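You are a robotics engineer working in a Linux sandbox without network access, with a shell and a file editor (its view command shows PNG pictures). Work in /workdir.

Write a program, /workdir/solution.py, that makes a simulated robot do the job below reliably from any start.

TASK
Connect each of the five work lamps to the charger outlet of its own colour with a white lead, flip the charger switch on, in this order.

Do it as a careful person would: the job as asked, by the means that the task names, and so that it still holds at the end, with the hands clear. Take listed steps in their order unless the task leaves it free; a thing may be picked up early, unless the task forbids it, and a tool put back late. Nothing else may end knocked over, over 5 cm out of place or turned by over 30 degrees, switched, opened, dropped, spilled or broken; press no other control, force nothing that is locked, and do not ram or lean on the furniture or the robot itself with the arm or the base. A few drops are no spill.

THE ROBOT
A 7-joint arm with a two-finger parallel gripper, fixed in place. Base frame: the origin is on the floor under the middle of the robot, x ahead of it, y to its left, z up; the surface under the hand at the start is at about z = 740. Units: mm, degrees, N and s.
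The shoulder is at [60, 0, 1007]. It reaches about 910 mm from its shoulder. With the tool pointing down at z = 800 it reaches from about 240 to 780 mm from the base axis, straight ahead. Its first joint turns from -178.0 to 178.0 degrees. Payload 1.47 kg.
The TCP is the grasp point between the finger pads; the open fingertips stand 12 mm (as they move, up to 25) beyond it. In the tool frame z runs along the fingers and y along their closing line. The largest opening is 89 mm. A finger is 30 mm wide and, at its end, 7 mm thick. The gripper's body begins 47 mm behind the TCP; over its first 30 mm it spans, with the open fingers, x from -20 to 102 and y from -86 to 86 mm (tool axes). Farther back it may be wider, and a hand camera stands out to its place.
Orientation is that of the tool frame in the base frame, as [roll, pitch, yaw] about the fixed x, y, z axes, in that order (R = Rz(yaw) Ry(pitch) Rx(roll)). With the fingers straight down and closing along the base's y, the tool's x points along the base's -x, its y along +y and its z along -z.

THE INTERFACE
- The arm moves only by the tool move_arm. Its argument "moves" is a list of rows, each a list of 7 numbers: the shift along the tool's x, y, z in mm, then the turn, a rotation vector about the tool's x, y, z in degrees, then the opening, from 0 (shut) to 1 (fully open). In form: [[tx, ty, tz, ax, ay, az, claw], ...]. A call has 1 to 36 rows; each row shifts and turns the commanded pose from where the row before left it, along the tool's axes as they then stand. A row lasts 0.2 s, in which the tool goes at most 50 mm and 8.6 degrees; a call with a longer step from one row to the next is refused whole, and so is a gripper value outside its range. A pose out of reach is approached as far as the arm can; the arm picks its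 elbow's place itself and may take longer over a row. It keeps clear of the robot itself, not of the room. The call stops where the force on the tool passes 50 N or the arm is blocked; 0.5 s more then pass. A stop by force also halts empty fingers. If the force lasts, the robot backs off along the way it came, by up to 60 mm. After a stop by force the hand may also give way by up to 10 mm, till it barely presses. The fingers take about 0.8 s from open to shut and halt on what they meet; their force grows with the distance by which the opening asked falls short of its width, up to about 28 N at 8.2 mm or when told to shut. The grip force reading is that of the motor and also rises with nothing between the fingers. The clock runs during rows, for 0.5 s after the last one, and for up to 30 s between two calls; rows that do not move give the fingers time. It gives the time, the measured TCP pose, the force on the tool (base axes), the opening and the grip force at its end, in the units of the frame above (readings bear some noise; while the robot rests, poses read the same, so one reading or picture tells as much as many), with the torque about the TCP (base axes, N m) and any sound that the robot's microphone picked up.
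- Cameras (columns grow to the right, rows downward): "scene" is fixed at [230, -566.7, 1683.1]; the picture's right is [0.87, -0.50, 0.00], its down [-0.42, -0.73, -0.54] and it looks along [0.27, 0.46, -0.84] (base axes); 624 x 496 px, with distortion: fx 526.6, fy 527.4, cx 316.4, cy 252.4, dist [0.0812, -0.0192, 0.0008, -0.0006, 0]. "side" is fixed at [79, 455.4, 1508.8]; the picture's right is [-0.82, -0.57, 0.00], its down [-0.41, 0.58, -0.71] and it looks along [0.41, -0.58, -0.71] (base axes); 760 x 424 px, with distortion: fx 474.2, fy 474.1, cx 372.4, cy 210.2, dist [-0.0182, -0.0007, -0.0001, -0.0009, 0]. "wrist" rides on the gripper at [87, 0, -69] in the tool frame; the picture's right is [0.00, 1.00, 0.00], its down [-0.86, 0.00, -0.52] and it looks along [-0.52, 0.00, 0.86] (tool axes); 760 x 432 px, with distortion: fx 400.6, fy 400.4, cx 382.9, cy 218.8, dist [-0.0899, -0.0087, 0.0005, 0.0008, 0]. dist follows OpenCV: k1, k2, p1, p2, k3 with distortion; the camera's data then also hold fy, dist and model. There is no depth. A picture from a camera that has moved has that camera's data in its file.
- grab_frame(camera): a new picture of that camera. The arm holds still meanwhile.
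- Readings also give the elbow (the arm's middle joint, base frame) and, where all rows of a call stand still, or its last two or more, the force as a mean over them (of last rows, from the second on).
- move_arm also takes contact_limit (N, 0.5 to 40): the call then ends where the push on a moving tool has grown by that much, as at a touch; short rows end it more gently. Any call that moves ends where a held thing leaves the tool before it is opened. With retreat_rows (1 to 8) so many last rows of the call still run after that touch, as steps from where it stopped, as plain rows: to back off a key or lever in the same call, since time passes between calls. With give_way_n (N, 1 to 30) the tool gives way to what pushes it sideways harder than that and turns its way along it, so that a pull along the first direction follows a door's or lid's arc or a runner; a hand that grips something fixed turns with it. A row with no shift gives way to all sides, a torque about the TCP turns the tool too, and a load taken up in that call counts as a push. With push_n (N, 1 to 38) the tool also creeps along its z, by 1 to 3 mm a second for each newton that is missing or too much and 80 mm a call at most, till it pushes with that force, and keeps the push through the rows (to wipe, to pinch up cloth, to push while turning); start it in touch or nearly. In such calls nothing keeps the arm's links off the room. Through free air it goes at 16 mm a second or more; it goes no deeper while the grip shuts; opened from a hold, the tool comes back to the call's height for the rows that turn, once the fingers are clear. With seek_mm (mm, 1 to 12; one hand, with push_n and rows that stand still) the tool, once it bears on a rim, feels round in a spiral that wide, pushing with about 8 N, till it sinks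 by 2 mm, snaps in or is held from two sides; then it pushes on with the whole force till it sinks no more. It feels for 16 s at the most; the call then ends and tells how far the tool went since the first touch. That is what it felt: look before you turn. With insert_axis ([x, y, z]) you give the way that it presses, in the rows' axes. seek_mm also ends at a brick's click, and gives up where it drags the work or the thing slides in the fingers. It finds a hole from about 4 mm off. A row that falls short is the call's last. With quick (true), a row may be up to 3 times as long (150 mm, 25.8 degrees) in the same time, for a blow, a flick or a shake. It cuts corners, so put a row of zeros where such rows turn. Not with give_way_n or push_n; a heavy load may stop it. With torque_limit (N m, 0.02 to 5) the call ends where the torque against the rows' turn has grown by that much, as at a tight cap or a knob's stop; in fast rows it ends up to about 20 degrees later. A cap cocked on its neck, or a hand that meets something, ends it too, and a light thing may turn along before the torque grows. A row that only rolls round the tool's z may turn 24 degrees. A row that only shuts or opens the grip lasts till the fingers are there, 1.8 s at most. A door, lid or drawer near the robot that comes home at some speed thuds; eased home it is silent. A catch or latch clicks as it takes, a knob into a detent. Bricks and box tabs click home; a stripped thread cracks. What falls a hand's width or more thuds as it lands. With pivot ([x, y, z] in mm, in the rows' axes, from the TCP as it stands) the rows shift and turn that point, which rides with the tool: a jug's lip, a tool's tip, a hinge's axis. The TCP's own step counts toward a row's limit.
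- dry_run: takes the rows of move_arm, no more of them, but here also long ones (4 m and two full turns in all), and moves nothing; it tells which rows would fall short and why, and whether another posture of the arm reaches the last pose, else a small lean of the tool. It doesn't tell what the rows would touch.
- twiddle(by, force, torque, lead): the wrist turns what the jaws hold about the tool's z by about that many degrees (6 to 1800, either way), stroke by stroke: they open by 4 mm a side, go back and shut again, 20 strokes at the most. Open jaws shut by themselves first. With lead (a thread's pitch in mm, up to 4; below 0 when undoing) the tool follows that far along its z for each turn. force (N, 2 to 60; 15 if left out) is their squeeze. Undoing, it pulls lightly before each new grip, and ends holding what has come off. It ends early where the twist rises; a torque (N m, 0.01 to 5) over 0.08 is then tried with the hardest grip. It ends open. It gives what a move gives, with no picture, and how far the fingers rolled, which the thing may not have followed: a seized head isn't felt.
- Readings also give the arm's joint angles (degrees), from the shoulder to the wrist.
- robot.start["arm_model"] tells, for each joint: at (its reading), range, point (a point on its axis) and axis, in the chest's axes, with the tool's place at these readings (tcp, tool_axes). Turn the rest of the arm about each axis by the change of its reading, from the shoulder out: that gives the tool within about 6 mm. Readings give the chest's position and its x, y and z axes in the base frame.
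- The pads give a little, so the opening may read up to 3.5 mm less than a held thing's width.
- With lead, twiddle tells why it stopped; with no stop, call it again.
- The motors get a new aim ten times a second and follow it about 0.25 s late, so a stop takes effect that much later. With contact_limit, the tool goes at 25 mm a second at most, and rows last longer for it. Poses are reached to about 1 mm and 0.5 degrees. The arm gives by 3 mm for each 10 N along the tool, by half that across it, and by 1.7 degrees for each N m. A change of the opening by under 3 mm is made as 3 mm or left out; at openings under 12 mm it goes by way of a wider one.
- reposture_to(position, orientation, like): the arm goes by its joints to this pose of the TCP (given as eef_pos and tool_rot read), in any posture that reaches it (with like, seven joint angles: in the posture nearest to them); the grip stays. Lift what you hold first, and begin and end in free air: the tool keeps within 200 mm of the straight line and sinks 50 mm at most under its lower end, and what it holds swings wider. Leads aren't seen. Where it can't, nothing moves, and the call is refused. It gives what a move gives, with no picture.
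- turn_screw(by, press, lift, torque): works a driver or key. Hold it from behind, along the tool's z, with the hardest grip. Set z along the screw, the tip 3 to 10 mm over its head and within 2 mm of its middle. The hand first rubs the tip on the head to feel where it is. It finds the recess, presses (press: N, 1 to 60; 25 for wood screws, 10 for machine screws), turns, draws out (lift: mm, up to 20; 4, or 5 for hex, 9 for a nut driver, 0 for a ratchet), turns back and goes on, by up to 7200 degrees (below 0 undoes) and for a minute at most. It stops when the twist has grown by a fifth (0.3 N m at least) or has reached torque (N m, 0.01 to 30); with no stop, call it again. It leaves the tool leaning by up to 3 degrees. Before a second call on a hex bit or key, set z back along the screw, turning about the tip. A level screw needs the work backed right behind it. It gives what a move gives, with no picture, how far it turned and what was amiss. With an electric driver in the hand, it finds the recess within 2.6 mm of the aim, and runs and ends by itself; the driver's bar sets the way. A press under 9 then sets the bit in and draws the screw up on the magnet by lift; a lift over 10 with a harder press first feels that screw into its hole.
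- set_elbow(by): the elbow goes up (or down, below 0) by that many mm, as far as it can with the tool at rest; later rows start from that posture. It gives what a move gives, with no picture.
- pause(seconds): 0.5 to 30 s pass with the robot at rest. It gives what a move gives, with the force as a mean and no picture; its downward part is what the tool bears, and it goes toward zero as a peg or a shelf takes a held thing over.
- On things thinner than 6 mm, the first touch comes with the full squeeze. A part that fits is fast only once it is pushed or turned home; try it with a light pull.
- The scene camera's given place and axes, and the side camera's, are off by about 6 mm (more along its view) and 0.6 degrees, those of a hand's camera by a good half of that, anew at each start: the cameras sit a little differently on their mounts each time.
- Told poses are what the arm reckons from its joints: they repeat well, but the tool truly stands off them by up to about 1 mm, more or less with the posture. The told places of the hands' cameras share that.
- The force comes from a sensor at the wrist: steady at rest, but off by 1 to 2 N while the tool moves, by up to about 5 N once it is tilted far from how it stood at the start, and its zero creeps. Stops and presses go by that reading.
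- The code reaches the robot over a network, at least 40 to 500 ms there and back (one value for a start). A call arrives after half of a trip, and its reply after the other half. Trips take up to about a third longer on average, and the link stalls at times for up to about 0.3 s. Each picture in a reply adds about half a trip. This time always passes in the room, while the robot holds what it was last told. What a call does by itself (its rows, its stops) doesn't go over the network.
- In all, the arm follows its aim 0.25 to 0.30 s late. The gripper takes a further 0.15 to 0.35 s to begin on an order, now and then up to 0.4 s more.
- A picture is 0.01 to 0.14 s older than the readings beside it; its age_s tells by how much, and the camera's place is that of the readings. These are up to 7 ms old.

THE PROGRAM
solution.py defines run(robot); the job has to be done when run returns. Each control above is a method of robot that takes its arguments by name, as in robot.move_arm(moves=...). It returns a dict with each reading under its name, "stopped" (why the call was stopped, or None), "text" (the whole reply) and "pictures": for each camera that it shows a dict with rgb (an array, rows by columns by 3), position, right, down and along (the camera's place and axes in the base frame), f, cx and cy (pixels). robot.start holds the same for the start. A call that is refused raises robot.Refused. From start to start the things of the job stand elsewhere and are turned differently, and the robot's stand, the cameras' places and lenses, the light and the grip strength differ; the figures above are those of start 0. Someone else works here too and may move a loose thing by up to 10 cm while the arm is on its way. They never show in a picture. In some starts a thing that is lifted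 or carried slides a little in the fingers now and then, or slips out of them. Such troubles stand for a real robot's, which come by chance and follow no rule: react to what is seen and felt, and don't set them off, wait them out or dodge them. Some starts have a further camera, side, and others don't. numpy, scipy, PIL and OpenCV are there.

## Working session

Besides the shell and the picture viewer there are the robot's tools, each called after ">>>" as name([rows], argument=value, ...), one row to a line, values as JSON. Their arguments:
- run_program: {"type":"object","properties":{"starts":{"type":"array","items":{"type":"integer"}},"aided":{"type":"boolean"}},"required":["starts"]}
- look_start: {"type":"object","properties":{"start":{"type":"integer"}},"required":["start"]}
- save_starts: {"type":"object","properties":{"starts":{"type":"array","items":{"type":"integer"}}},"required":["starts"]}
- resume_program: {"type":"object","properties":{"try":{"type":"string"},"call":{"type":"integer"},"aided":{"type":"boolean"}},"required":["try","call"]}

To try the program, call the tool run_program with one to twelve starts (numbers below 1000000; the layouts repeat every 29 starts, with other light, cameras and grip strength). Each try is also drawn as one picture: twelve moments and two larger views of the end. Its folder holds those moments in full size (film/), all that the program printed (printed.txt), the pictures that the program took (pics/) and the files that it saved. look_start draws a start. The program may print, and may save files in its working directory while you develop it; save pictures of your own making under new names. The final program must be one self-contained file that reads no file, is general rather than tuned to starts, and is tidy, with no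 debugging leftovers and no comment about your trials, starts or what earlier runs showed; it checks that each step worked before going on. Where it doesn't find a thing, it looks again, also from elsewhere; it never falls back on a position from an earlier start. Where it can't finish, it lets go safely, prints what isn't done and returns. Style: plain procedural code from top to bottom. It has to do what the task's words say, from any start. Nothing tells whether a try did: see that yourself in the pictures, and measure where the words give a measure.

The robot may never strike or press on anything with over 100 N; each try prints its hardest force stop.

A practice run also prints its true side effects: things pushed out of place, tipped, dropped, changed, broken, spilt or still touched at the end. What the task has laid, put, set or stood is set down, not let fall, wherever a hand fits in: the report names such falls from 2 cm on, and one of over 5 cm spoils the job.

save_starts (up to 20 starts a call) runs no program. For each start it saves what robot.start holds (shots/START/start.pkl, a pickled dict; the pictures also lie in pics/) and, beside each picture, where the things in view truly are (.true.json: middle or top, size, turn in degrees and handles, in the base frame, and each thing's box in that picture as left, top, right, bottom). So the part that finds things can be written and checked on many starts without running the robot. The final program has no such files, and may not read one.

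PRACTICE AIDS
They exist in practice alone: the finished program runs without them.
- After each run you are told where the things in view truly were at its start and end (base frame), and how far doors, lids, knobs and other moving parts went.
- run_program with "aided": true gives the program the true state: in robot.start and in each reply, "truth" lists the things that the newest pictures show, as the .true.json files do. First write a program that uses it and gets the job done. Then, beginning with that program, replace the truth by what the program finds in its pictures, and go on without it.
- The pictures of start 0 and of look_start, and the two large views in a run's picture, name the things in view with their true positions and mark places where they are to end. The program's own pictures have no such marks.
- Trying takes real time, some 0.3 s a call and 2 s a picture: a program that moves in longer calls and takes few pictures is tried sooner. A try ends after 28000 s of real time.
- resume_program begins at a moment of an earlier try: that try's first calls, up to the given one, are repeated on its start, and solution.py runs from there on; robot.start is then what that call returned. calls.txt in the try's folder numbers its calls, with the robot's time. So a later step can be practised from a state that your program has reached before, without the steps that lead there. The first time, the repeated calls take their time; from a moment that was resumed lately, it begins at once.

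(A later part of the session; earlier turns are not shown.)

```bash
cd /workdir; cat dev/p4_leads.py dev/p5_motion.py
```

```text
# ---------------------------------------------------------------- finding the leads

def table_map(views, first, second, favourite=None):
    """How white the table is over a rectangle, in 1 mm cells, each from the views that look down on it best."""
    coarse = grid(first, second, 4.0)
    points = np.dstack([coarse, np.full(coarse.shape[:2], TABLE + PLUG_HEIGHT)])
    white, total = 0.0, 1e-9

    def finer(values):
        return cv2.resize(values.astype(np.float32), None, fx=4, fy=4)

    for view in views:
        columns, rows = map(finer, project(view, points))
        sight = points - view.position
        weight = finer((sight[..., 2] ** 2 / (sight ** 2).sum(axis=-1)) ** 12 * (1e5 if view is favourite else 1))
        weight *= cv2.remap(np.uint8(view.open), columns, rows, cv2.INTER_NEAREST)
        white += weight * cv2.remap(np.float32(view.white), columns, rows, cv2.INTER_LINEAR)
        total += weight
    return SimpleNamespace(origin=coarse[0, 0] - 1.5, white=white / total, seen=total > 1e-8)


def map_values(plan, image, points):
    cells = np.moveaxis(points[..., :2] - plan.origin, -1, 0)
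    return ndimage.map_coordinates(image, cells, order=1, output=float)


def plug_scores(plan, centres, heading):
    """How much the map looks like a plug with this heading at each of the centres: 1 at best."""
    ahead, left = grid((-36, 30), (-10, 10), 2.0).reshape(-1, 2).T
    half_width = np.interp(ahead, (-24, -14, -12, 13, 15, 21, 24), (2.2, 4.6, 6.8, 6.8, 2.3, 2.2, -2.0))
    outline = np.clip(0.5 + (half_width - np.abs(left)) / 3, 0, 1)
    patch = np.outer(ahead, unit(heading)) + np.outer(left, unit(heading + 90))
    excess = map_values(plan, plan.white, centres[:, None] + patch) - outline
    missing = np.minimum(excess, 0) ** 2 @ np.where(ahead > 14, 0.3, 1.0)
    return 1 - (missing + 0.25 * (np.maximum(excess, 0) ** 2).sum(axis=1)) / 30


def off_the_rack(bot, points):
    """Which points are neither on the rack nor on a plug in a socket."""
    ahead, left = offsets(bot.charger, points)
    free = (ahead < np.where(np.abs(left) < 150, -5, 6)) | (ahead > 110) | (left < SLOTS[0] - 45) | (left > SLOTS[-1] + 45)
    for socket in bot.plugged:
        ahead, left = offsets(socket_place(bot, socket), points)
        free &= (ahead < -26) | (np.abs(left) > 18)
    return free


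def find_plugs(bot, plan):
    """What looks like loose plugs on the table, the clearest first."""
    thick = cv2.distanceTransform(np.uint8(plan.white > 0.45), cv2.DIST_L2, 5)
    centres = plan.origin + 2 * np.argwhere(((thick > 4.8) & (thick < 12.0))[::2, ::2])
    centres = centres[off_the_rack(bot, centres)]
    if not len(centres):
        return []
    headings = np.arange(0.0, 360.0, 7.5)
    scores = np.array([plug_scores(plan, centres, heading) for heading in headings])
    plugs = []
    while scores.max() > 0.35 and len(plugs) < 12:
        turn, index = np.unravel_index(scores.argmax(), scores.shape)
        near = centres[index] + grid((-1.5, 1.5), (-1.5, 1.5), 0.5).reshape(-1, 2)
        finer = headings[turn] + np.arange(-6.0, 6.1, 1.5)
        fine = np.array([plug_scores(plan, near, heading) for heading in finer])
        turn, index = np.unravel_index(fine.argmax(), fine.shape)
        plugs.append(placed(near[index], wrap(finer[turn]), score=fine.max(), cable=None, anchor=None))
        ahead, left = offsets(plugs[-1], centres)
        scores[:, (np.abs(ahead) < 24) & (np.abs(left) < 9)] = 0
    return plugs


def follow_cable(plan, start, plugs):
    """Follow the cable behind a plug along many smooth ways at once.

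    Gives, for each of the plugs, the cost and the points of the best way that ends in it after a lead's length.
    The likeliest first stretch of the cable is noted in the plug it starts from.
    """
    step, turns = CABLE_STEP, np.radians([-28, -18, -10, -4, 0, 4, 10, 18, 28])
    cable = np.where(plan.seen, np.minimum(1.4 * cv2.GaussianBlur(plan.white, (0, 0), 1.0), 1), 0.7)
    ways = beside(start, -PLUG_TIP)[None, None, :2]
    angles, costs = np.radians([start.heading + 180]), np.zeros(1)
    best = [(np.inf, None)] * len(plugs)
    for count in range(1, int((CABLE_LENGTH + 40) / step)):
        parents = np.repeat(np.arange(len(ways)), len(turns))
        bends = np.tile(turns, len(ways))
        angles = angles[parents] + bends
        points = ways[parents, -1] + step * np.stack([np.cos(angles), np.sin(angles)], axis=1)
        costs = costs[parents] + 1 - map_values(plan, cable, points) + 2.5 * bends ** 2
        order = np.argsort(costs)
        states = np.round(np.c_[points / 2, np.degrees(angles) % 360 / 10][order]) @ (1e6, 1e2, 1)
        keep = order[np.sort(np.unique(states, return_index=True)[1])[:600]]
        ways = np.concatenate([ways[parents[keep]], points[keep, None]], axis=1)
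        angles, costs = angles[keep], costs[keep]
        if count * step <= 200:
            start.cable = ways[0]
        if count * step < CABLE_LENGTH - 50:
            continue
        for index, plug in enumerate(plugs):
            miss = np.linalg.norm(ways[:, -1] - beside(plug, -PLUG_TIP)[:2], axis=1)
            askew = wrap(np.degrees(angles) - plug.heading)
            totals = costs + (miss / 4) ** 2 + (askew / 20) ** 2 + ((count * step - CABLE_LENGTH) / 12) ** 2
            if totals.min() < best[index][0]:
                best[index] = (totals.min(), ways[totals.argmin()])
    return best


def best_pairs(costs, spare, most):
    """The cheapest way to join ends in at most so many pairs, where an end left single costs its spare value."""
    def search(ends, left):
        if len(ends) < 2 or not left:
            return sum(spare[end] for end in ends), []
        first, rest = ends[0], ends[1:]
        total, pairs = search(rest, left)
        options = [(total + spare[first], pairs)]
        for other in rest:
            if costs[first, other] < spare[first] + spare[other]:
                total, pairs = search(tuple(end for end in rest if end != other), left - 1)
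                options.append((total + costs[first, other], pairs + [(first, other)]))
        return min(options)

    search = functools.cache(search)
    return search(tuple(range(len(spare))), most)[1]


def same_place(plug, other):
    return np.linalg.norm(plug.at - other.at) < 12 and abs(wrap(plug.heading - other.heading)) < 25


def find_leads(bot, views):
    """The leads that still have a loose plug.

    Each has its loose plugs, the socket that holds its other end (or None), and the angle by which its cable turns.
    """
    centres = np.array([view.position[:2] for view in views])
    area = list(zip(centres.min(axis=0) - (200, 330), centres.max(axis=0) + (190, 330)))
    plan = table_map(views, *area)
    held = [socket for socket in bot.plugged if other_end(socket) not in bot.plugged]
    loose = 2 * len(HUES) - len(bot.plugged)
    plugs = find_plugs(bot, plan)[:loose + 2]
    traces = [follow_cable(plan, plug, plugs) for plug in plugs]
    for socket in held:
        place = socket_place(bot, socket)
        view = min(views, key=lambda view: np.linalg.norm(view.position[:2] - place.at))
        sight = beside(place, -PLUG_SEATED, 0, SOCKET_HEIGHT) - view.position
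        shown = view.position + sight * (TABLE + PLUG_HEIGHT - view.position[2]) / sight[2]
        traces.append(follow_cable(table_map(views, *area, favourite=view), placed(shown, place.heading), plugs))

    count = len(plugs)
    traced = np.full((len(traces), len(traces)), np.inf)
    traced[:, :count] = [[min(cost, 70.0) for cost, _ in trace] for trace in traces]
    traced = np.minimum(traced, traced.T)
    costs = traced.copy()
    for first, second in itertools.combinations(range(count), 2):
        costs[first, second] += min(np.linalg.norm(plugs[first].at - plugs[second].at), 100) / 25
    for lead in bot.leads:
        ends = [index for index, plug in enumerate(plugs) if any(same_place(plug, known) for known in lead.plugs)]
        ends += [count + index for index, socket in enumerate(held) if socket == lead.socket]
        if len(ends) == 2:
            costs[ends[0], ends[1]] -= 3
    spare = [100 * (plug.score - 0.5) for plug in plugs] + [45.0] * len(held)
    pairs = best_pairs(costs, spare, (loose + len(held)) // 2)

    doubtful = [pair for pair in pairs if traced[pair] > 30]
    by_elimination = len(doubtful) == 1 and 2 * len(pairs) == loose + len(held)
    leads = []
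    for first, second in pairs:
        if (first, second) in doubtful and not by_elimination:
            continue
        ends = [plugs[end] for end in (first, second) if end < count]
        cable = traces[second][first][1][::-1]
        if second < count and traces[first][second][0] < traces[second][first][0]:
            cable = traces[first][second][1]
        if (first, second) not in doubtful:
            for plug, way in zip(ends, (cable, cable[::-1])):
                plug.cable = way
        socket = held[second - count] if second >= count else None
        ends[0].anchor = socket and socket_place(bot, socket).at
        turning = np.degrees(np.unwrap(np.arctan2(*np.diff(cable, axis=0).T[::-1])))
        leads.append(SimpleNamespace(plugs=ends, socket=socket, turning=turning[-1] - turning[0], cost=traced[first, second]))
    bot.leads, bot.plan, bot.plugs = leads, plan, plugs
    return leads


def find_again(bot, plan, plug):
    """The plug as a closer map shows it, or None if it isn't there."""
    return next((found for found in find_plugs(bot, plan) if same_place(found, plug)), None)


def plug_is_free(plan, plug):
    """Whether no cable or other plug lies where the fingers would come down and shut on a plug."""
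    ahead, left = grid((-26, 18), (-21, 21)).reshape(-1, 2).T
    inner = np.interp(ahead, (-23, -16, 15, 18), (6.5, 10.5, 10.5, 7.0))
    zone = (np.abs(left) > inner) & (np.abs(left) < np.where(ahead > 11, 13, 22))
    return (map_values(plan, plan.white, beside(plug, ahead[zone], left[zone])) > 0.45).sum() < 4


def free_cable(plan, place):
    """The cable's middle near a place if the fingers have room on both its sides there, else None."""
    trials = [placed(beside(place, 0, left), place.heading + turn) for left in np.arange(-7, 7.1) for turn in range(-12, 13, 4)]
    hold = max(trials, key=lambda trial: map_values(plan, plan.white, beside(trial, np.arange(-16, 17), np.c_[[-1, 1]])).mean())
    middle, *sides = (map_values(plan, plan.white, beside(hold, *grid((-17, 17), span).reshape(-1, 2).T))
                      for span in ((0, 0), (6, 17), (-17, -6)))
    return hold if middle.mean() > 0.6 and (np.array(sides) > 0.45).sum() < 3 else None


def other_end(socket):
    return socket[0], "outlet" if socket[1] == "lamp" else "lamp"


# ---------------------------------------------------------------- moving the arm
# A pose is [x, y, z, yaw, tilt, lean]. With no tilt or lean the fingers point down and the camera stands out
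# towards the bearing yaw. Tilt swings the fingers towards the camera's side, lean along their closing line.
# Yaw isn't wrapped, so that it also tells which way round the wrist is wound.

def tool_axes(pose):
    yaw, tilt, lean = pose[3:]
    return Rotation.from_euler("ZXY", [yaw, lean, -tilt], degrees=True).as_matrix() @ np.diag([1.0, -1.0, -1.0])


def pose_with(point, in_tool, yaw, tilt=0.0, lean=0.0):
    """The pose that brings a point of the tool frame to a base-frame point."""
    pose = np.array([0, 0, 0, yaw, tilt, lean], float)
    pose[:3] = point - tool_axes(pose) @ in_tool
    return pose


def raised(pose, by):
    return pose + (0, 0, by, 0, 0, 0)


def present_pose(bot):
    position = np.array(bot.reply["eef_pos"], float)
    axes = Rotation.from_euler("xyz", bot.reply["tool_rot"], degrees=True).as_matrix()
    yaw, lean, tilt = Rotation.from_matrix(axes @ np.diag([1.0, -1.0, -1.0])).as_euler("ZXY", degrees=True)
    wound = bearing(position[:2] - SHOULDER) - bot.reply["joint angles"][6]
    return np.r_[position, wound + wrap(yaw - wound), -tilt, lean]


def path_through(poses, step=45.0, turn=8.0):
    path = [poses[0]]
    for start, end in zip(poses, poses[1:]):
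        change = end - start
        count = int(max(np.linalg.norm(change[:3]) / step, np.linalg.norm(change[3:]) / turn)) + 1
        path.extend(np.linspace(start, end, count + 1)[1:])
    return path


def rows_along(path, opening):
    rows = []
    for start, end in zip(path, path[1:]):
        back = tool_axes(start).T
        turn = Rotation.from_matrix(back @ tool_axes(end)).as_rotvec(degrees=True)
        rows.append([float(value) for value in (*(back @ (end[:3] - start[:3])), *turn, opening / FULL_OPENING)])
    return rows


def keep_reply(bot, reply, aim):
    """Note a reply and the commanded pose; True if the call ran to its end.

    Rows count from the commanded pose. It differs from the measured one only under load.
    """
    bot.reply = reply
    here = present_pose(bot)
    whole = not reply["stopped"] and "out of reach" not in reply["text"]
    astray = (np.abs(here - aim) > (2, 2, 2, 1, 1, 1)).any() and np.linalg.norm(reply["force"]) < 2
    bot.aim = aim if whole and not astray else here
    return whole


def move(bot, *poses, opening=None, step=45.0, **options):
    """Go through the poses in straight lines; True if the last one was reached."""
    if opening is not None:
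        bot.opening = opening
    path = path_through([bot.aim, *poses, poses[-1]], step)
    for first in range(0, len(path) - 1, 36):
        part = path[first:first + 37]
        if not keep_reply(bot, bot.robot.move_arm(moves=rows_along(part, bot.opening), **options), part[-1]):
            return False
    return True


def set_opening(bot, opening):
    """Open or shut the fingers where they are; gives the opening that they reached."""
    move(bot, bot.aim, opening=opening)
    return bot.reply["width"]


def can_reach(bot, *poses):
    """Whether the arm can follow straight lines through the poses from where it is."""
    rows = rows_along(path_through([bot.aim, *poses], 150.0, 30.0), bot.opening)
    return "would fall short" not in bot.robot.dry_run(moves=rows[:36])["text"]


def hand_is_clear(bot, poses, opening):
    """Whether the hand stays off the charger, the lamps and the seated plugs along straight lines through the poses."""
    fingers = [(16, opening / 2 + wide, depth) for wide, depth in ((7, 24), (12, 6), (17, -12), (24, -24), (33, -33))]
    layers = [((-thick, thick), wide, depth) for thick, wide, depth in fingers] + [((-20, 104), 58, -47), ((-40, 104), 58, -77)]
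    hand = np.vstack([corners((np.linspace(*span, 12), np.linspace(-wide, wide, 12), (depth,))) for span, wide, depth in layers])
    points = np.vstack([pose[:3] + hand @ tool_axes(pose).T for pose in path_through(list(poses), 15.0, 15.0)])
    points = points[points[:, 2] < TABLE + 160]
    knob = ((SWITCH[0] - 8, SWITCH[0] + 8), (SWITCH[1] - 22, SWITCH[1] + 8), (0, 88))
    things = [(bot.charger, (((0, 105), (-122, 122), (0, CHARGER_HEIGHT)), knob))]
    things += [(lamp, LAMP_PARTS) for lamp in bot.lamps.values()]
    things += [(socket_place(bot, socket), (((-36, 0), (-6, 6), (0, SOCKET_HEIGHT + 6)),)) for socket in bot.plugged]
    for thing, parts in things:
        local = np.c_[np.transpose(offsets(thing, points)), points[:, 2] - TABLE]
        for part in np.array(parts, float):
            if ((local > part[:, 0] - 3) & (local < part[:, 1] + 3)).all(axis=1).any():
                return False
    return True


def rise(bot):
    """Go straight up till the hand is over everything on the table."""
    for _ in range(3):
        if bot.aim[2] < SAFE_HEIGHT - 25:
            move(bot, raised(bot.aim, SAFE_HEIGHT - bot.aim[2]))


def overwind(pose):
    """By how much a pose would turn the wrist's last joint past its end, were the elbow upright."""
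    return max(abs(bearing(pose[:2] - SHOULDER) - pose[3]) - 175, 0.0)


def take_posture(bot, pose):
    """Go by the joints to a pose high over the table, with the elbow upright."""
    rise(bot)
    azimuth = bearing(pose[:2] - SHOULDER)
    like = [azimuth, 10.0, 0.0, 110.0, 0.0, 70.0, float(np.clip(azimuth - pose[3], -170, 170))]
    orientation = Rotation.from_matrix(tool_axes(pose)).as_euler("xyz", degrees=True)
    try:
        reply = bot.robot.reposture_to(position=pose[:3].tolist(), orientation=orientation.tolist(), like=like)
    except bot.robot.Refused:
        move(bot, pose)
        return
    keep_reply(bot, reply, pose)
    bot.aim = bot.aim + (0, 0, 0, 360 * round((present_pose(bot)[3] - bot.aim[3]) / 360), 0, 0)


def look_down(bot, places, height=380.0):
    """Views straight down from over each of the places, beginning at the nearer end of the list."""
    poses = [pose_with(np.r_[place[:2], TABLE + height], CAMERA_AT, 0.0, CAMERA_TILT) for place in places]
    if np.linalg.norm(poses[-1][:2] - bot.aim[:2]) < np.linalg.norm(poses[0][:2] - bot.aim[:2]):
        poses.reverse()
    take_posture(bot, poses[0])
    if bot.opening < FULL_OPENING:
        set_opening(bot, FULL_OPENING)
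    views = [look(bot)]
    for pose in poses[1:]:
        move(bot, pose)
        views.append(look(bot))
    return views
```

```bash
cd /workdir; sed -n 1,420p dev/p6_job.py
```

```text
# ---------------------------------------------------------------- handling plugs

def survey(bot, wider=False):
    """Views of the table before the rack, in two rows."""
    lefts = np.array((-400.0, -110.0, 180.0, 470.0) if wider else (-230.0, 40.0, 310.0))
    places = np.vstack([beside(bot.charger, -110.0, lefts), beside(bot.charger, -280.0, lefts[::-1])])
    if offsets(bot.charger, bot.aim)[1] > 40:
        places = np.roll(places[::-1], len(lefts), axis=0)
    return look_down(bot, places, 430.0 if wider else 380.0)


def map_round(views, point):
    return table_map(views, *np.transpose([point - 80, point + 80]))


def look_over(bot, point):
    """The map round a point from straight over it, where hanging cables too show at their true places."""
    return map_round(look_down(bot, [point], 310.0), point)


def plug_grip(plug, yaw):
    """The pose that takes a lying plug a little behind its middle, with the fingertips just over the table."""
    return np.r_[beside(plug, -GRIP_BACK, 0, FINGERTIP + 1.5), yaw, 0.0, 0.0]


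def cable_grips(bot, hold):
    """The poses in which the hand can take a cable that lies at a place."""
    grips = [np.r_[beside(hold, 0, 0, FINGERTIP + 0.6), wrap(hold.heading + side), 0.0, 0.0] for side in (0, 180)]
    grips = [grip for grip in grips if not overwind(grip) and hand_is_clear(bot, [grip], CABLE_OPENING)]
    return sorted(grips, key=lambda grip: abs(grip[3])) if 230 < np.linalg.norm(hold.at - SHOULDER) < 710 else []


def hover(bot, grip):
    """Go over a grip, near enough for a close look."""
    take_posture(bot, raised(grip, SAFE_HEIGHT - grip[2]))
    return move(bot, raised(grip, 65), opening=30.0)


def take(bot, grip, opening):
    """Come down to a grip from over it and shut the fingers; gives their opening, or 0 if they landed on something."""
    move(bot, raised(grip, 45), opening=opening)
    landed = move(bot, grip, contact_limit=4) and present_pose(bot)[2] < grip[2] + 1.5
    return set_opening(bot, 0.0) if landed else 0.0


def holds_plug(bot):
    return bot.reply["width"] > 8


def let_go(bot):
    """Open the fingers a little and draw them off, up to the safe height."""
    set_opening(bot, max(bot.opening, PLUG_OPENING if holds_plug(bot) else CABLE_OPENING))
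    axes = tool_axes(bot.aim)
    back, clear = (bot.aim + np.r_[axes @ (3, 0, depth), 0, 0, 0] for depth in (-6, -40))
    move(bot, back, clear, raised(clear, SAFE_HEIGHT - clear[2]))


def free_places(bot, plug, hold, trail):
    """Where to draw a hold on a lead so that its plug, trailing by so much, comes to lie free; the best first."""
    others = np.float32(bot.plan.white + ~bot.plan.seen)
    own = np.vstack([beside(plug, PLUG_TIP)[:2], plug.cable[:int(trail / CABLE_STEP) + 8]]) - bot.plan.origin
    cv2.polylines(others, [np.int32(own[:, ::-1])], False, 0, 16)
    pulls = grid((-250, 250), (-250, 250), 20.0).reshape(-1, 2)
    ends, lengths = hold.at + pulls, np.linalg.norm(pulls, axis=1)
    span = np.linalg.norm(plug.at - ends, axis=1) + 1e-6
    rests = ends + (plug.at - ends) * np.minimum(trail / span, 1)[:, None]
    crossed = map_values(bot.plan, others, np.linspace(hold.at + 0 * pulls, ends, 150)).mean(axis=0) * lengths / 4
    ahead, left = offsets(bot.charger, rests)
    costs = 30 * map_values(bot.plan, ndimage.uniform_filter(others, 70), rests) + 0.7 * crossed + lengths / 150
    costs += np.maximum(ahead + 115, 0) / 25 + np.maximum(trail + 50 - span, 0) / 10
    costs += (1 + pulls @ unit(hold.heading) / lengths) ** 2 * (trail > PLUG_TIP)
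    for points in (ends, rests):
        costs += np.maximum(np.abs(np.linalg.norm(points - SHOULDER, axis=1) - 490) - 190, 0) / 5
        costs += np.maximum(np.abs(offsets(bot.charger, points)[1] - 40) - 370, 0) / 10
    if plug.anchor is not None:
        costs += np.maximum(np.linalg.norm(ends - plug.anchor, axis=1) + trail + 30 - CABLE_LENGTH, 0) / 10
    return ends[np.argsort(costs)[:60]]


def set_down(bot, height):
    """Lower what the hand holds where it is, and let go."""
    if bot.opening == 0 and bot.reply["width"] > 0.8:
        move(bot, np.r_[bot.aim[:2], height, bot.aim[3:]], contact_limit=4)
    let_go(bot)


def find_hold(bot, plug, plan, seen_from):
    """The free stretch of a plug's cable nearest to it, with its distance along the lead and the grips on it."""
    for index in range(4, min(len(plug.cable) - 3, 58), 2):
        place = placed(plug.cable[index], bearing(plug.cable[index - 3] - plug.cable[index + 3]))
        if not cable_grips(bot, place):
            continue
        if plan is None or np.linalg.norm(place.at - seen_from) > 50:
            seen_from = plug.cable[min(index + 6, len(plug.cable) - 1)]
            plan = look_over(bot, seen_from)
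        hold = free_cable(plan, place)
        if hold and cable_grips(bot, hold):
            return hold, PLUG_TIP + CABLE_STEP * index
    return None, None


def draw_out(bot, plug, plan=None):
    """Draw a plug that the fingers can't get at to a free spot, by its cable."""
    hold, trail = find_hold(bot, plug, plan, plug.at)
    if hold is None:
        return
    for end, grip in itertools.product(free_places(bot, plug, hold, trail), cable_grips(bot, hold)):
        azimuth = bearing(end - SHOULDER)
        yaw = np.clip(grip[3] + np.clip(wrap(bearing(plug.at - end) - hold.heading), -90, 90), azimuth - 170, azimuth + 170)
        way = [raised(grip, 14), np.r_[end, grip[2] + 14, yaw, 0.0, 0.0]]
        if hand_is_clear(bot, way, CABLE_OPENING):
            if hover(bot, grip) and take(bot, grip, CABLE_OPENING) > 0.8:
                move(bot, *way, contact_limit=5, step=15.0)
            set_down(bot, grip[2] + 3)
            return


# ---------------------------------------------------------------- the rack and its lamps

def locate_charger(bot):
    """Sweep the table for the charger; the first pictures also serve to calibrate the camera."""
    for reach in (700.0, 540.0, 820.0):
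        views = look_down(bot, [(reach, left) for left in (-300.0, -70.0, 160.0)])
        if not bot.camera_error.any():
            calibrate_camera(bot, views, bot.reply["width"])
            views = [read_picture(bot, view.picture) for view in views]
        bot.charger = find_charger(views)
        if bot.charger:
            return True
    return False


def locate_lamps(bot):
    """Find all lamps that stand on the table: from over the rack, then from before and behind it."""
    bot.lamps = {}
    for ahead in (45.0, -130.0, 150.0):
        views = look_down(bot, beside(bot.charger, ahead, (-235.0, 30.0, 280.0)))
        for colour in HUES:
            lamp = bot.lamps.get(colour) or find_lamp(views, bot.charger, colour)
            if lamp:
                bot.lamps[colour] = lamp
        if len(bot.lamps) == len(HUES):
            return


def lamp_grip(lamp):
    """The pose that holds a lamp by the top of its upright, with the fingers slanting to reach far."""
    return pose_with(beside(lamp, 75, 0, 117), (0, 0, 20), lamp.heading, 35.0)


def lower_into_slot(bot, slot):
    """Lower the held lamp till it stands on the table in the slot, stepping off the guides and the rail."""
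    ahead, left = -4.0, slot
    for _ in range(7):
        pose = lamp_grip(placed(beside(bot.charger, ahead, left), bot.charger.heading))
        move(bot, np.r_[pose[:2], bot.aim[2], pose[3:]])
        if bot.reply["width"] < 55:
            return False
        free = np.array(bot.reply["ft_torque"])
        move(bot, raised(pose, -4), contact_limit=10)
        above = present_pose(bot)[2] - pose[2]
        if above < 5:
            return True
        if above > 25:
            ahead -= 9
        else:
            left -= 2.0 * np.sign((bot.reply["ft_torque"] - free)[:2] @ unit(bot.charger.heading))
        move(bot, raised(bot.aim, 5))
    return False


def return_lamp(bot, colour, slot):
    """Stand a lamp in a slot, where the rail backs it while its plug is pushed in."""
    lamp = find_lamp(look_down(bot, beside(bot.lamps[colour], 35, (-70.0, 70.0)), 340.0), bot.charger, colour)
    if lamp is None:
        return
    grip = lamp_grip(lamp)
    ahead, height = (112, 70) if offsets(bot.charger, lamp.at)[0] > 20 else (-130, 46)
    way = [grip] + [lamp_grip(placed(beside(bot.charger, depth, slot), bot.charger.heading)) for depth in (ahead, -4)]
    way = [raised(pose, height) for pose in way]
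    move(bot, raised(grip, 90), opening=77.0)
    if move(bot, raised(grip, 45)) and move(bot, grip, contact_limit=8) and set_opening(bot, 0.0) > 55:
        if move(bot, *way, step=20.0) and not lower_into_slot(bot, slot) and bot.reply["width"] > 55:
            move(bot, *way[::-1], step=20.0)
        if bot.aim[2] > grip[2] + 8 and bot.reply["width"] > 55:
            move(bot, raised(bot.aim, grip[2] - 4 - bot.aim[2]), contact_limit=10)
    set_opening(bot, 76.0)
    rise(bot)


def clear_slot(bot, slot):
    """Move away the plugs that lie where a lamp is to stand, or too close before that place."""
    for _ in range(3):
        find_leads(bot, survey(bot))
        places = [offsets(bot.charger, plug.at) for plug in bot.plugs]
        near = [plug for plug, (ahead, left) in zip(bot.plugs, places) if ahead > -24 and abs(left - slot) < 55 and plug.score > 0.6]
        if not near:
            return
        draw_out(bot, near[0])


def arrange_lamps(bot):
    """Find the lamps, and put those that stand outside the rack's slots into free ones near their outlets."""
    for _ in range(6):
        locate_lamps(bot)
        slots = {colour: slot_of(bot.charger, lamp) for colour, lamp in bot.lamps.items()}
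        astray = [colour for colour, slot in slots.items() if slot is None]
        free = [slot for slot in SLOTS if slot not in slots.values()]
        if not astray:
            return
        rows, columns = linear_sum_assignment([[(slot - bot.charger.outlets[colour]) ** 2 for slot in free] for colour in astray])
        for row, column in zip(rows, columns):
            clear_slot(bot, free[column])
            return_lamp(bot, astray[row], free[column])


# ---------------------------------------------------------------- plugging in

def wrist_plans(bot, plug, socket):
    """The ways (effort, yaw at the plug, yaw at the socket) in which the wrist can take a plug to a socket."""
    plans = []
    if 220 < np.linalg.norm(plug.at - SHOULDER) < 715 and hand_is_clear(bot, [plug_grip(plug, plug.heading + 180)], PLUG_OPENING):
        for final, extra in itertools.product((socket.heading + 180, socket.heading - 180), (-360, 0, 360)):
            turn = wrap(socket.heading - plug.heading) + extra
            strain = max(overwind(plug_grip(plug, final - turn)), overwind(np.r_[beside(socket, -20), final]))
            if abs(turn) < 215 and strain < 21:
                plans.append((abs(turn) + 2 * strain, final - turn, final))
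    return sorted(plans)


def cover(plugs, line):
    """About how many of the plugs a cable along a line would cover."""
    return np.exp(-(distance_to([plug.at for plug in plugs], line) / 35) ** 2).sum()


def connected_course(sockets):
    """Roughly where a connected lead lies: straight out from both sockets, then in a V."""
    middle = placed((sockets[0].at + sockets[1].at) / 2, sockets[0].heading)
    depth = 75 + np.sqrt(max((CABLE_LENGTH / 2 - 40) ** 2 - np.sum((sockets[0].at - middle.at) ** 2), 0))
    return [*beside(sockets[0], (0, -75)), beside(middle, -depth), *beside(sockets[1], (-75, 0))]


def best_start(bot, lead, colour, leads):
    """How a lead is best begun for a colour: its plug and socket, the effort, and the harm to each of the leads."""
    ways = []
    for (first, second), kind in itertools.product(((0, 1), (1, 0)), ("lamp", "outlet")):
        plugs = lead.plugs[first], lead.plugs[second]
        sockets = socket_place(bot, (colour, kind)), socket_place(bot, other_end((colour, kind)))
        trips = [[beside(plug, 0), *beside(socket, (-75, 0))] for plug, socket in zip(plugs, sockets)]
        turns = [wrap(socket.heading - plug.heading) for plug, socket in zip(plugs, sockets)]
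        lengths = [np.linalg.norm(plug.at - socket.at) for plug, socket in zip(plugs, sockets)]
        awkward = [not (plug_is_free(bot.plan, plug) and wrist_plans(bot, plug, socket)) for plug, socket in zip(plugs, sockets)]
        turning = lead.turning * (second - first) + turns[1] - turns[0]
        looped = abs(turning + 180 * np.sign(offsets(sockets[0], sockets[1].at)[1])) > 180
        effort = ((1.3 * lengths[0] + lengths[1]) / 500) ** 2 + 0.8 * looped + 1.2 * awkward[0] + 0.4 * awkward[1]
        effort += cover(plugs[1:], trips[0]) + 0.3 * bot.setbacks.count((colour, kind))
        harms = [cover(other.plugs, connected_course(sockets)) + 0.5 * sum(cover(other.plugs, trip) for trip in trips) for other in leads]
        ways.append(SimpleNamespace(plug=plugs[0], socket=(colour, kind), effort=effort, harms=harms))
    return min(ways, key=lambda way: way.effort)


def choose_plug(bot, leads):
    """The loose plug to move next and its socket.

    A begun lead comes first. Else leads get their colours and their order so that cables stay off loose plugs.
    """
    for lead in leads:
        if lead.socket:
            return lead.plugs[0], other_end(lead.socket)
    colours = [colour for colour in bot.lamps if (colour, "lamp") not in bot.plugged and (colour, "outlet") not in bot.plugged]
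    starts = [[best_start(bot, lead, colour, leads) for colour in colours] for lead in leads]
    count = min(len(leads), len(colours))
    if not count:
        return None, None

    def cost(scheme):
        order = scheme[0]
        return sum(starts[lead][colour].effort + sum(starts[lead][colour].harms[later] for later in order[index + 1:])
                   for index, (lead, colour) in enumerate(zip(*scheme)))

    schemes = itertools.product(itertools.permutations(range(len(leads)), count), itertools.permutations(range(len(colours)), count))
    order, chosen = min(schemes, key=cost)
    start = starts[order[0]][chosen[0]]
    return start.plug, start.socket


def plug_pose(socket, gap, tip, yaw, lean, tilt=0.0):
    """The pose that holds a plug before a socket, with this gap between its tip and the face."""
    return pose_with(beside(socket, -gap, 0, SOCKET_HEIGHT), tip, yaw, tilt, lean)


def carry_way(bot, start, end):
    """Poses from one place to another at carrying height, backing off from the rack where the turning hand needs it."""
    start, end = (np.r_[pose[:2], CARRY_HEIGHT, pose[3:]] for pose in (start, end))
    for room in (0.0, 70.0, 100.0, 130.0):
        way = [start]
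        for pose in (start, end):
            excess = max(offsets(bot.charger, pose)[0] + room, 0.0)
            way.append(pose - np.r_[excess * unit(bot.charger.heading), 0, 0, 0, 0])
        if hand_is_clear(bot, way + [end], 12.0):
            break
    return way + [end]


def push_home(bot, name, tip, yaw, lean):
    """From before a socket, aim at its hole and push the held plug in; True if it snapped home."""
    socket = socket_place(bot, name)
    for gap, side in ((17, 0), (28, 0), (20, 5), (20, -5)):
        guess = placed(beside(socket, 0, side), socket.heading)
        if not move(bot, plug_pose(guess, gap, tip, yaw, lean), contact_limit=7) or not holds_plug(bot):
            return False
        view = look(bot)
        tint = chroma(view, bot.charger, name[0])
        hole = find_hole(view, tint, guess)
        if hole:
            break
    else:
        return False
    tip, pitch = measure_held_plug(view, tint, present_pose(bot), tip)
    tilt = -np.clip(pitch, -6, 30)
    backed = placed(beside(hole, -offsets(bot.charger, hole.at)[0]), hole.heading)
    move(bot, plug_pose(hole, 8, tip, yaw, lean, tilt), plug_pose(hole, 2, tip, yaw, lean, tilt), step=10.0)
    move(bot, plug_pose(backed, -22, tip, yaw, lean, tilt), contact_limit=22, step=4.0)
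    for force in (20, 32):
        if "snap" not in bot.reply["text"] and holds_plug(bot):
            bot.reply = bot.robot.move_arm(moves=[[0] * 7] * 5, push_n=force, seek_mm=5, insert_axis=plug_axis(pitch).tolist())
            bot.aim = present_pose(bot)
    if "snap" in bot.reply["text"]:
        return True
    move(bot, bot.aim - np.r_[30 * unit(hole.heading), 0, 0, 0, 0], step=10.0)
    return False


def plug_in(bot, plug, name):
    """Take a plug to the named socket; True if it went home. If not, it's left lying better for a new grip."""
    socket = socket_place(bot, name)
    plan = look_over(bot, plug.at)
    found = find_again(bot, plan, plug)
    if found is None and bot.setbacks[-1:] != [name]:
        return False
    plans = wrist_plans(bot, found, socket) if found and plug_is_free(plan, found) else []
    if not plans:
        draw_out(bot, plug, plan)
        return False

    _, yaw, final = plans[0]
    close = hover(bot, plug_grip(found, yaw)) and find_again(bot, map_round([look(bot)], found.at), found)
    if not close:
        if bot.setbacks[-1:] == [name]:
            draw_out(bot, plug)
        return False
    grip = plug_grip(close, yaw + wrap(close.heading - found.heading))
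    tip = np.array([-GRIP_BACK - PLUG_TIP, 0.0, grip[2] - TABLE - PLUG_HEIGHT])
    for lean in -np.sign(socket.at[1]) * np.array([0.0, 8.0, 15.0, 22.0, 28.0]):
        before, beyond = (plug_pose(socket, gap, tip, final, lean) for gap in (50, -24))
        if can_reach(bot, grip, *carry_way(bot, grip, before), before, beyond):
            break
    else:
        draw_out(bot, plug)
        return False

    width = take(bot, grip, PLUG_OPENING)
    if not 9.5 < width < 18:
        let_go(bot)
        if width or bot.setbacks[-1:] == [name]:
            draw_out(bot, plug)
        return False
    pose = present_pose(bot)
    tip = (beside(close, PLUG_TIP, 0, max(width / 2, PLUG_HEIGHT)) - pose[:3]) @ tool_axes(pose) * (1, 0, 1)
    before, near = (plug_pose(socket, gap, tip, final, lean) for gap in (50, 35))
    if move(bot, *carry_way(bot, grip, before), near, contact_limit=7, step=25.0) and push_home(bot, name, tip, final, lean):
        let_go(bot)
        return True
    if holds_plug(bot):
        spot = free_places(bot, plug, placed(bot.aim, bot.aim[3] + 180), GRIP_BACK)[0]
        move(bot, *carry_way(bot, bot.aim, np.r_[spot, CARRY_HEIGHT, bot.aim[3], 0.0, 0.0]), contact_limit=7, step=25.0)
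    set_down(bot, grip[2])
    return False


def connect_lamps(bot):
    """Move plug after plug, looking anew before each, till every lamp is joined to its outlet."""
    snapped, blind = [], 0
    while len(bot.setbacks) < 24 and blind < 5:
        views = survey(bot, wider=blind > 0)
        in_place = [lamp_in_place(views, bot.charger, colour, lamp) for colour, lamp in bot.lamps.items()]
        if sum(in_place) < len(HUES) or blind == 2:
            arrange_lamps(bot)
            views = survey(bot, wider=blind > 0)
        bot.plugged = [socket for socket in snapped if socket[0] in bot.lamps and plug_seen_in(views, socket_place(bot, socket))]
        if len(bot.plugged) == 2 * len(HUES):
            return
        plug, socket = choose_plug(bot, find_leads(bot, views))
        blind = blind + 1 if plug is None else 0
        if plug is not None and plug_in(bot, plug, socket):
            snapped = [other for other in snapped if other != socket] + [socket]
        elif plug is not None:
            bot.setbacks.append(socket)
        elif blind > 1 and bot.plugs:
            draw_out(bot, bot.plugs[blind % len(bot.plugs)])


# ---------------------------------------------------------------- the switch

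def switch_is_on(bot):
    """Whether the switch's dark knob has gone over and the pilot light, dark while off, is lit."""
    view = look_down(bot, [beside(bot.charger, SWITCH[0] - 10, SWITCH[1] - 7)], 330.0)[0]
    lefts = SWITCH[1] + np.arange(-26.0, 12.1, 0.5)
    flanks = np.array([sample(view, view.brightness, beside(bot.charger, SWITCH[0] + side, lefts, 86)) for side in (-7, 7)]).min(axis=0)
    knob = lefts[flanks <= (flanks.min() + flanks.max()) / 2].mean()
    pilot = sample(view, view.brightness, beside(bot.charger, *(PILOT_LIGHT + grid((-5, 5), (-3, 5)).reshape(-1, 2)).T, CHARGER_HEIGHT))
    return knob < SWITCH[1] - 9 and np.percentile(pilot, 5) > 0.75 * np.median(pilot)


def switch_on(bot):
    """Slide the switch over with the edge of the shut fingers."""
    for force in (16, 28, 40):
        start, end = (pose_with(beside(bot.charger, SWITCH[0], SWITCH[1] + left, CHARGER_HEIGHT + 8), (0, 0, FINGERTIP),
                                bot.charger.heading + 90, 0.0, -25.0) for left in (33, -4))
        take_posture(bot, raised(start, SAFE_HEIGHT - start[2]))
```

```bash
cd /workdir; sed -n 421,900p dev/p6_job.py; cat dev/dbg.py dev/lg.sh dev/rp.py dev/build.sh
```

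```text
        set_opening(bot, 0.0)
        if move(bot, raised(start, 25)) and move(bot, start, contact_limit=6):
            move(bot, end, contact_limit=force, step=3.0)
            move(bot, start)
        if switch_is_on(bot):
            return True
    return False


def run(robot):
    start = robot.start
    axes = Rotation.from_euler("xyz", start["tool_rot"], degrees=True).as_matrix()
    bot = SimpleNamespace(
        robot=robot, reply=start, opening=FULL_OPENING, camera_error=np.zeros(6),
        camera_offset=start["pictures"]["wrist"]["position"] - np.array(start["eef_pos"]) - axes @ CAMERA_AT,
        charger=None, lamps={}, leads=[], plugs=[], plan=None, plugged=[], setbacks=[])
    bot.aim = present_pose(bot)

    if not locate_charger(bot):
        print("Not done: the charger wasn't found.")
        return
    arrange_lamps(bot)
    connect_lamps(bot)
    missing = [colour for colour in HUES if not {(colour, "lamp"), (colour, "outlet")} <= set(bot.plugged)]
    if missing:
        print("Not done: these lamps aren't connected, so the charger stays off:", ", ".join(missing))
    elif not switch_on(bot):
        print("Not done: all lamps are connected, but the charger isn't switched on.")
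    else:
        print("Done: all five lamps are connected and the charger is on.")
    rise(bot)


# ======== debugging wrapper (dev only)
import pickle, time as _time
np.set_printoptions(precision=1, suppress=True, linewidth=200)
_LOG = open('log.txt', 'w'); _N = [0]; _B = [None]; _K = [0]; _EV = []
def _log(*a):
    print(_N[0], *a, file=_LOG); _LOG.flush()
def _f(x):
    if isinstance(x, SimpleNamespace):
        if hasattr(x, 'at'): return '<%.1f %.1f h%.1f%s>' % (*x.at, x.heading, ' s%.2f' % x.score if hasattr(x, 'score') else '')
        if hasattr(x, 'turning'): return 'L(%s %s c%.0f t%.0f)' % (_f(x.plugs), x.socket, x.cost, x.turning)
        return '.'
    if isinstance(x, (list, tuple)): return '[' + ' '.join(_f(v) for v in x) + ']'
    if isinstance(x, (float, np.floating)): return '%.1f' % x
    return str(x)
def _wrap(name, quiet=None):
    fn = globals()[name]
    def w(*a, **k):
        r = fn(*a, **k)
        if quiet is None or r != quiet: _log('  ', name, '' if name in ('can_reach', 'measure_held_plug', 'take', 'find_hold', 'find_leads') else _f([v for v in a if v is not _B[0] and np.ndim(v if isinstance(v, np.ndarray) else 0) < 2]), '->', _f(r))
        if name in ('plug_in', 'return_lamp', 'switch_on', 'shift_plug', 'draw_out'): _EV.append((_N[0], name, a[2] if name == 'plug_in' else a[1:], r))
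        return r
    globals()[name] = w
for _n in 'find_charger find_lamp find_leads find_again find_hold take find_hole measure_held_plug push_home plug_in draw_out return_lamp lower_into_slot switch_is_on switch_on'.split(): _wrap(_n)
for _n in 'lamp_in_place plug_seen_in can_reach'.split(): _wrap(_n, True)
_fl = find_leads
def find_leads(bot, views):
    r = _fl(bot, views); plan = bot.plan
    im = cv2.cvtColor(np.uint8(plan.white * 255), cv2.COLOR_GRAY2BGR); im[~plan.seen] = (60, 0, 0)
    im = np.ascontiguousarray(im[::-1, ::-1]); H, W = im.shape[:2]
    px = lambda q: (int(W - 1 - (q[1] - plan.origin[1])), int(H - 1 - (q[0] - plan.origin[0])))
    for p in bot.plugs:
        cv2.arrowedLine(im, px(p.at), px(p.at + 30 * unit(p.heading)), (0, 0, 255), 1, tipLength=.3); cv2.putText(im, '%.2f' % p.score, px(p.at + [9, 0]), 0, .4, (0, 255, 255), 1)
    for l in r: cv2.polylines(im, [np.int32([px(q) for q in l.plugs[0].cable])], False, (255, 128, 0), 1)
    for l in r: cv2.line(im, px(l.plugs[0].at), px(socket_place(bot, l.socket).at if l.socket else l.plugs[1].at), (0, 255, 0), 1)
    cv2.imwrite('map_%03d.png' % _N[0], im[50:, 130:-130])
    return r
_pf = plug_is_free
def plug_is_free(plan, plug):
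    r = _pf(plan, plug)
    if plan is not _B[0].plan: _log('   plug_is_free', r)
    return r
_look = look
def look(bot):
    _B[0] = bot; v = _look(bot)
    pickle.dump({k: x for k, x in vars(bot).items() if k not in ('robot', 'plan', 'reply')}, open('bot_%03d.pkl' % _N[0], 'wb'))
    return v
class _Robot:
    def __init__(s, r): s._r = r; s.start = r.start; s.Refused = r.Refused
    def __getattr__(s, n):
        def call(**k):
            _N[0] += 1
            try: r = getattr(s._r, n)(**k)
            except s.Refused as e:
                _log(n, 'REFUSED', e); raise
            if n == 'grab_frame': _log('pic')
            elif n == 'dry_run': _log('dry', r['text'][:110])
            else:
                ex = [l for l in r['text'].split('\n') if l.split(':')[0] not in ('t', 'eef_pos', 'tool_rot', 'force', 'ft_torque', 'width', 'gripper_force', 'joint angles', 'elbow', 'chest position', 'chest axes') and not l.startswith('joints allow')]
                _log(n[:4], len(k.get('moves', ())), {a: b for a, b in k.items() if a in ('contact_limit', 'push_n')} or '', 't%.0f' % r['t'], present_pose(SimpleNamespace(reply=r)), 'F', r['force'], 'T', r['ft_torque'], 'w', r['width'], 'j3', round(r['joint angles'][2]), 'j7', round(r['joint angles'][6]), 'e', round(r['elbow'][2]), ' | '.join(ex).replace("the force on the tool changed by as much as was asked; the commanded pose now lies on the row's line, as far along as the tool got", 'limit'))
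            return r
        return call
_run = run
def run(robot):
    t0 = _time.time()
    try: _run(_Robot(robot))
    finally:
        print(' '.join('%d:%s%s' % (n, a[0][0] + a[1][0].upper() if k == 'plug_in' else k[:6], '' if r or r is None else '!') for n, k, a, r in _EV), 'real %.0fs' % (_time.time() - t0))
#!/bin/bash
# lg.sh run from to : compact log
awk -v a=$2 -v b=$3 '$1>=a && $1<=b' /workdir/runs/$1/log.txt | grep -v '^[0-9]* pic\|^[0-9]* repo\| 101[456]\.[0-9] .* w 88\|every row is in reach\|choose_plug' | sed 's/mean force: \[[^]]*\]//; s/ T \[[^]]*\]//; s/stops so far: [^|]*//; s/  */ /g; s/; the commanded pose.*//; s/(the readings are.*//' | cut -c1-${4:-210}
import sys;sys.path.insert(0,'/workdir/dev')
from lib import *
import pickle,json,glob,os,re
np.set_printoptions(precision=2,suppress=True,linewidth=170)
def picfiles(run):
    calls=[int(l.split()[0]) for l in open(f'{run}/log.txt') if l.split()[1:2]==['pic']]
    fs=sorted(glob.glob(f'{run}/pics/*_wrist.png'),key=lambda f:int(os.path.basename(f).split('_')[0]))
    return dict(zip(calls,fs[len(fs)-len(calls):]))
def getbot(run,n): return SimpleNamespace(**pickle.load(open(f'{run}/bot_{n:03d}.pkl','rb')))
def getview(run,n,bot=None):
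    f=picfiles(run)[n];j=json.load(open(f[:-3]+'json'));p={k:(np.array(v) if isinstance(v,list) else v) for k,v in j.items()}
    p['rgb']=cv2.imread(f)[:,:,::-1].copy();return read_picture(bot or getbot(run,n),p)
def lab(im,t):
    im=np.ascontiguousarray(im);cv2.putText(im,str(t),(3,14),0,.5,(0,0,255),1);return im
def sheet(ims,cols,out='/workdir/view/s.jpg'):
    h=max(i.shape[0] for i in ims);w=max(i.shape[1] for i in ims)
    ims=[cv2.copyMakeBorder(i,0,h-i.shape[0],0,w-i.shape[1],0) for i in ims]
    while len(ims)%cols: ims.append(np.zeros((h,w,3),np.uint8))
    cv2.imwrite(out,np.vstack([np.hstack(ims[r:r+cols]) for r in range(0,len(ims),cols)]))
def calls(run,key): return [int(l.split()[0]) for l in open(f'{run}/log.txt') if key in l]
cd /workdir/dev; cat p[1-6]_*.py > lib.py; cp lib.py ../solution.py; for f in "$@"; do cat $f >> ../solution.py; done
```

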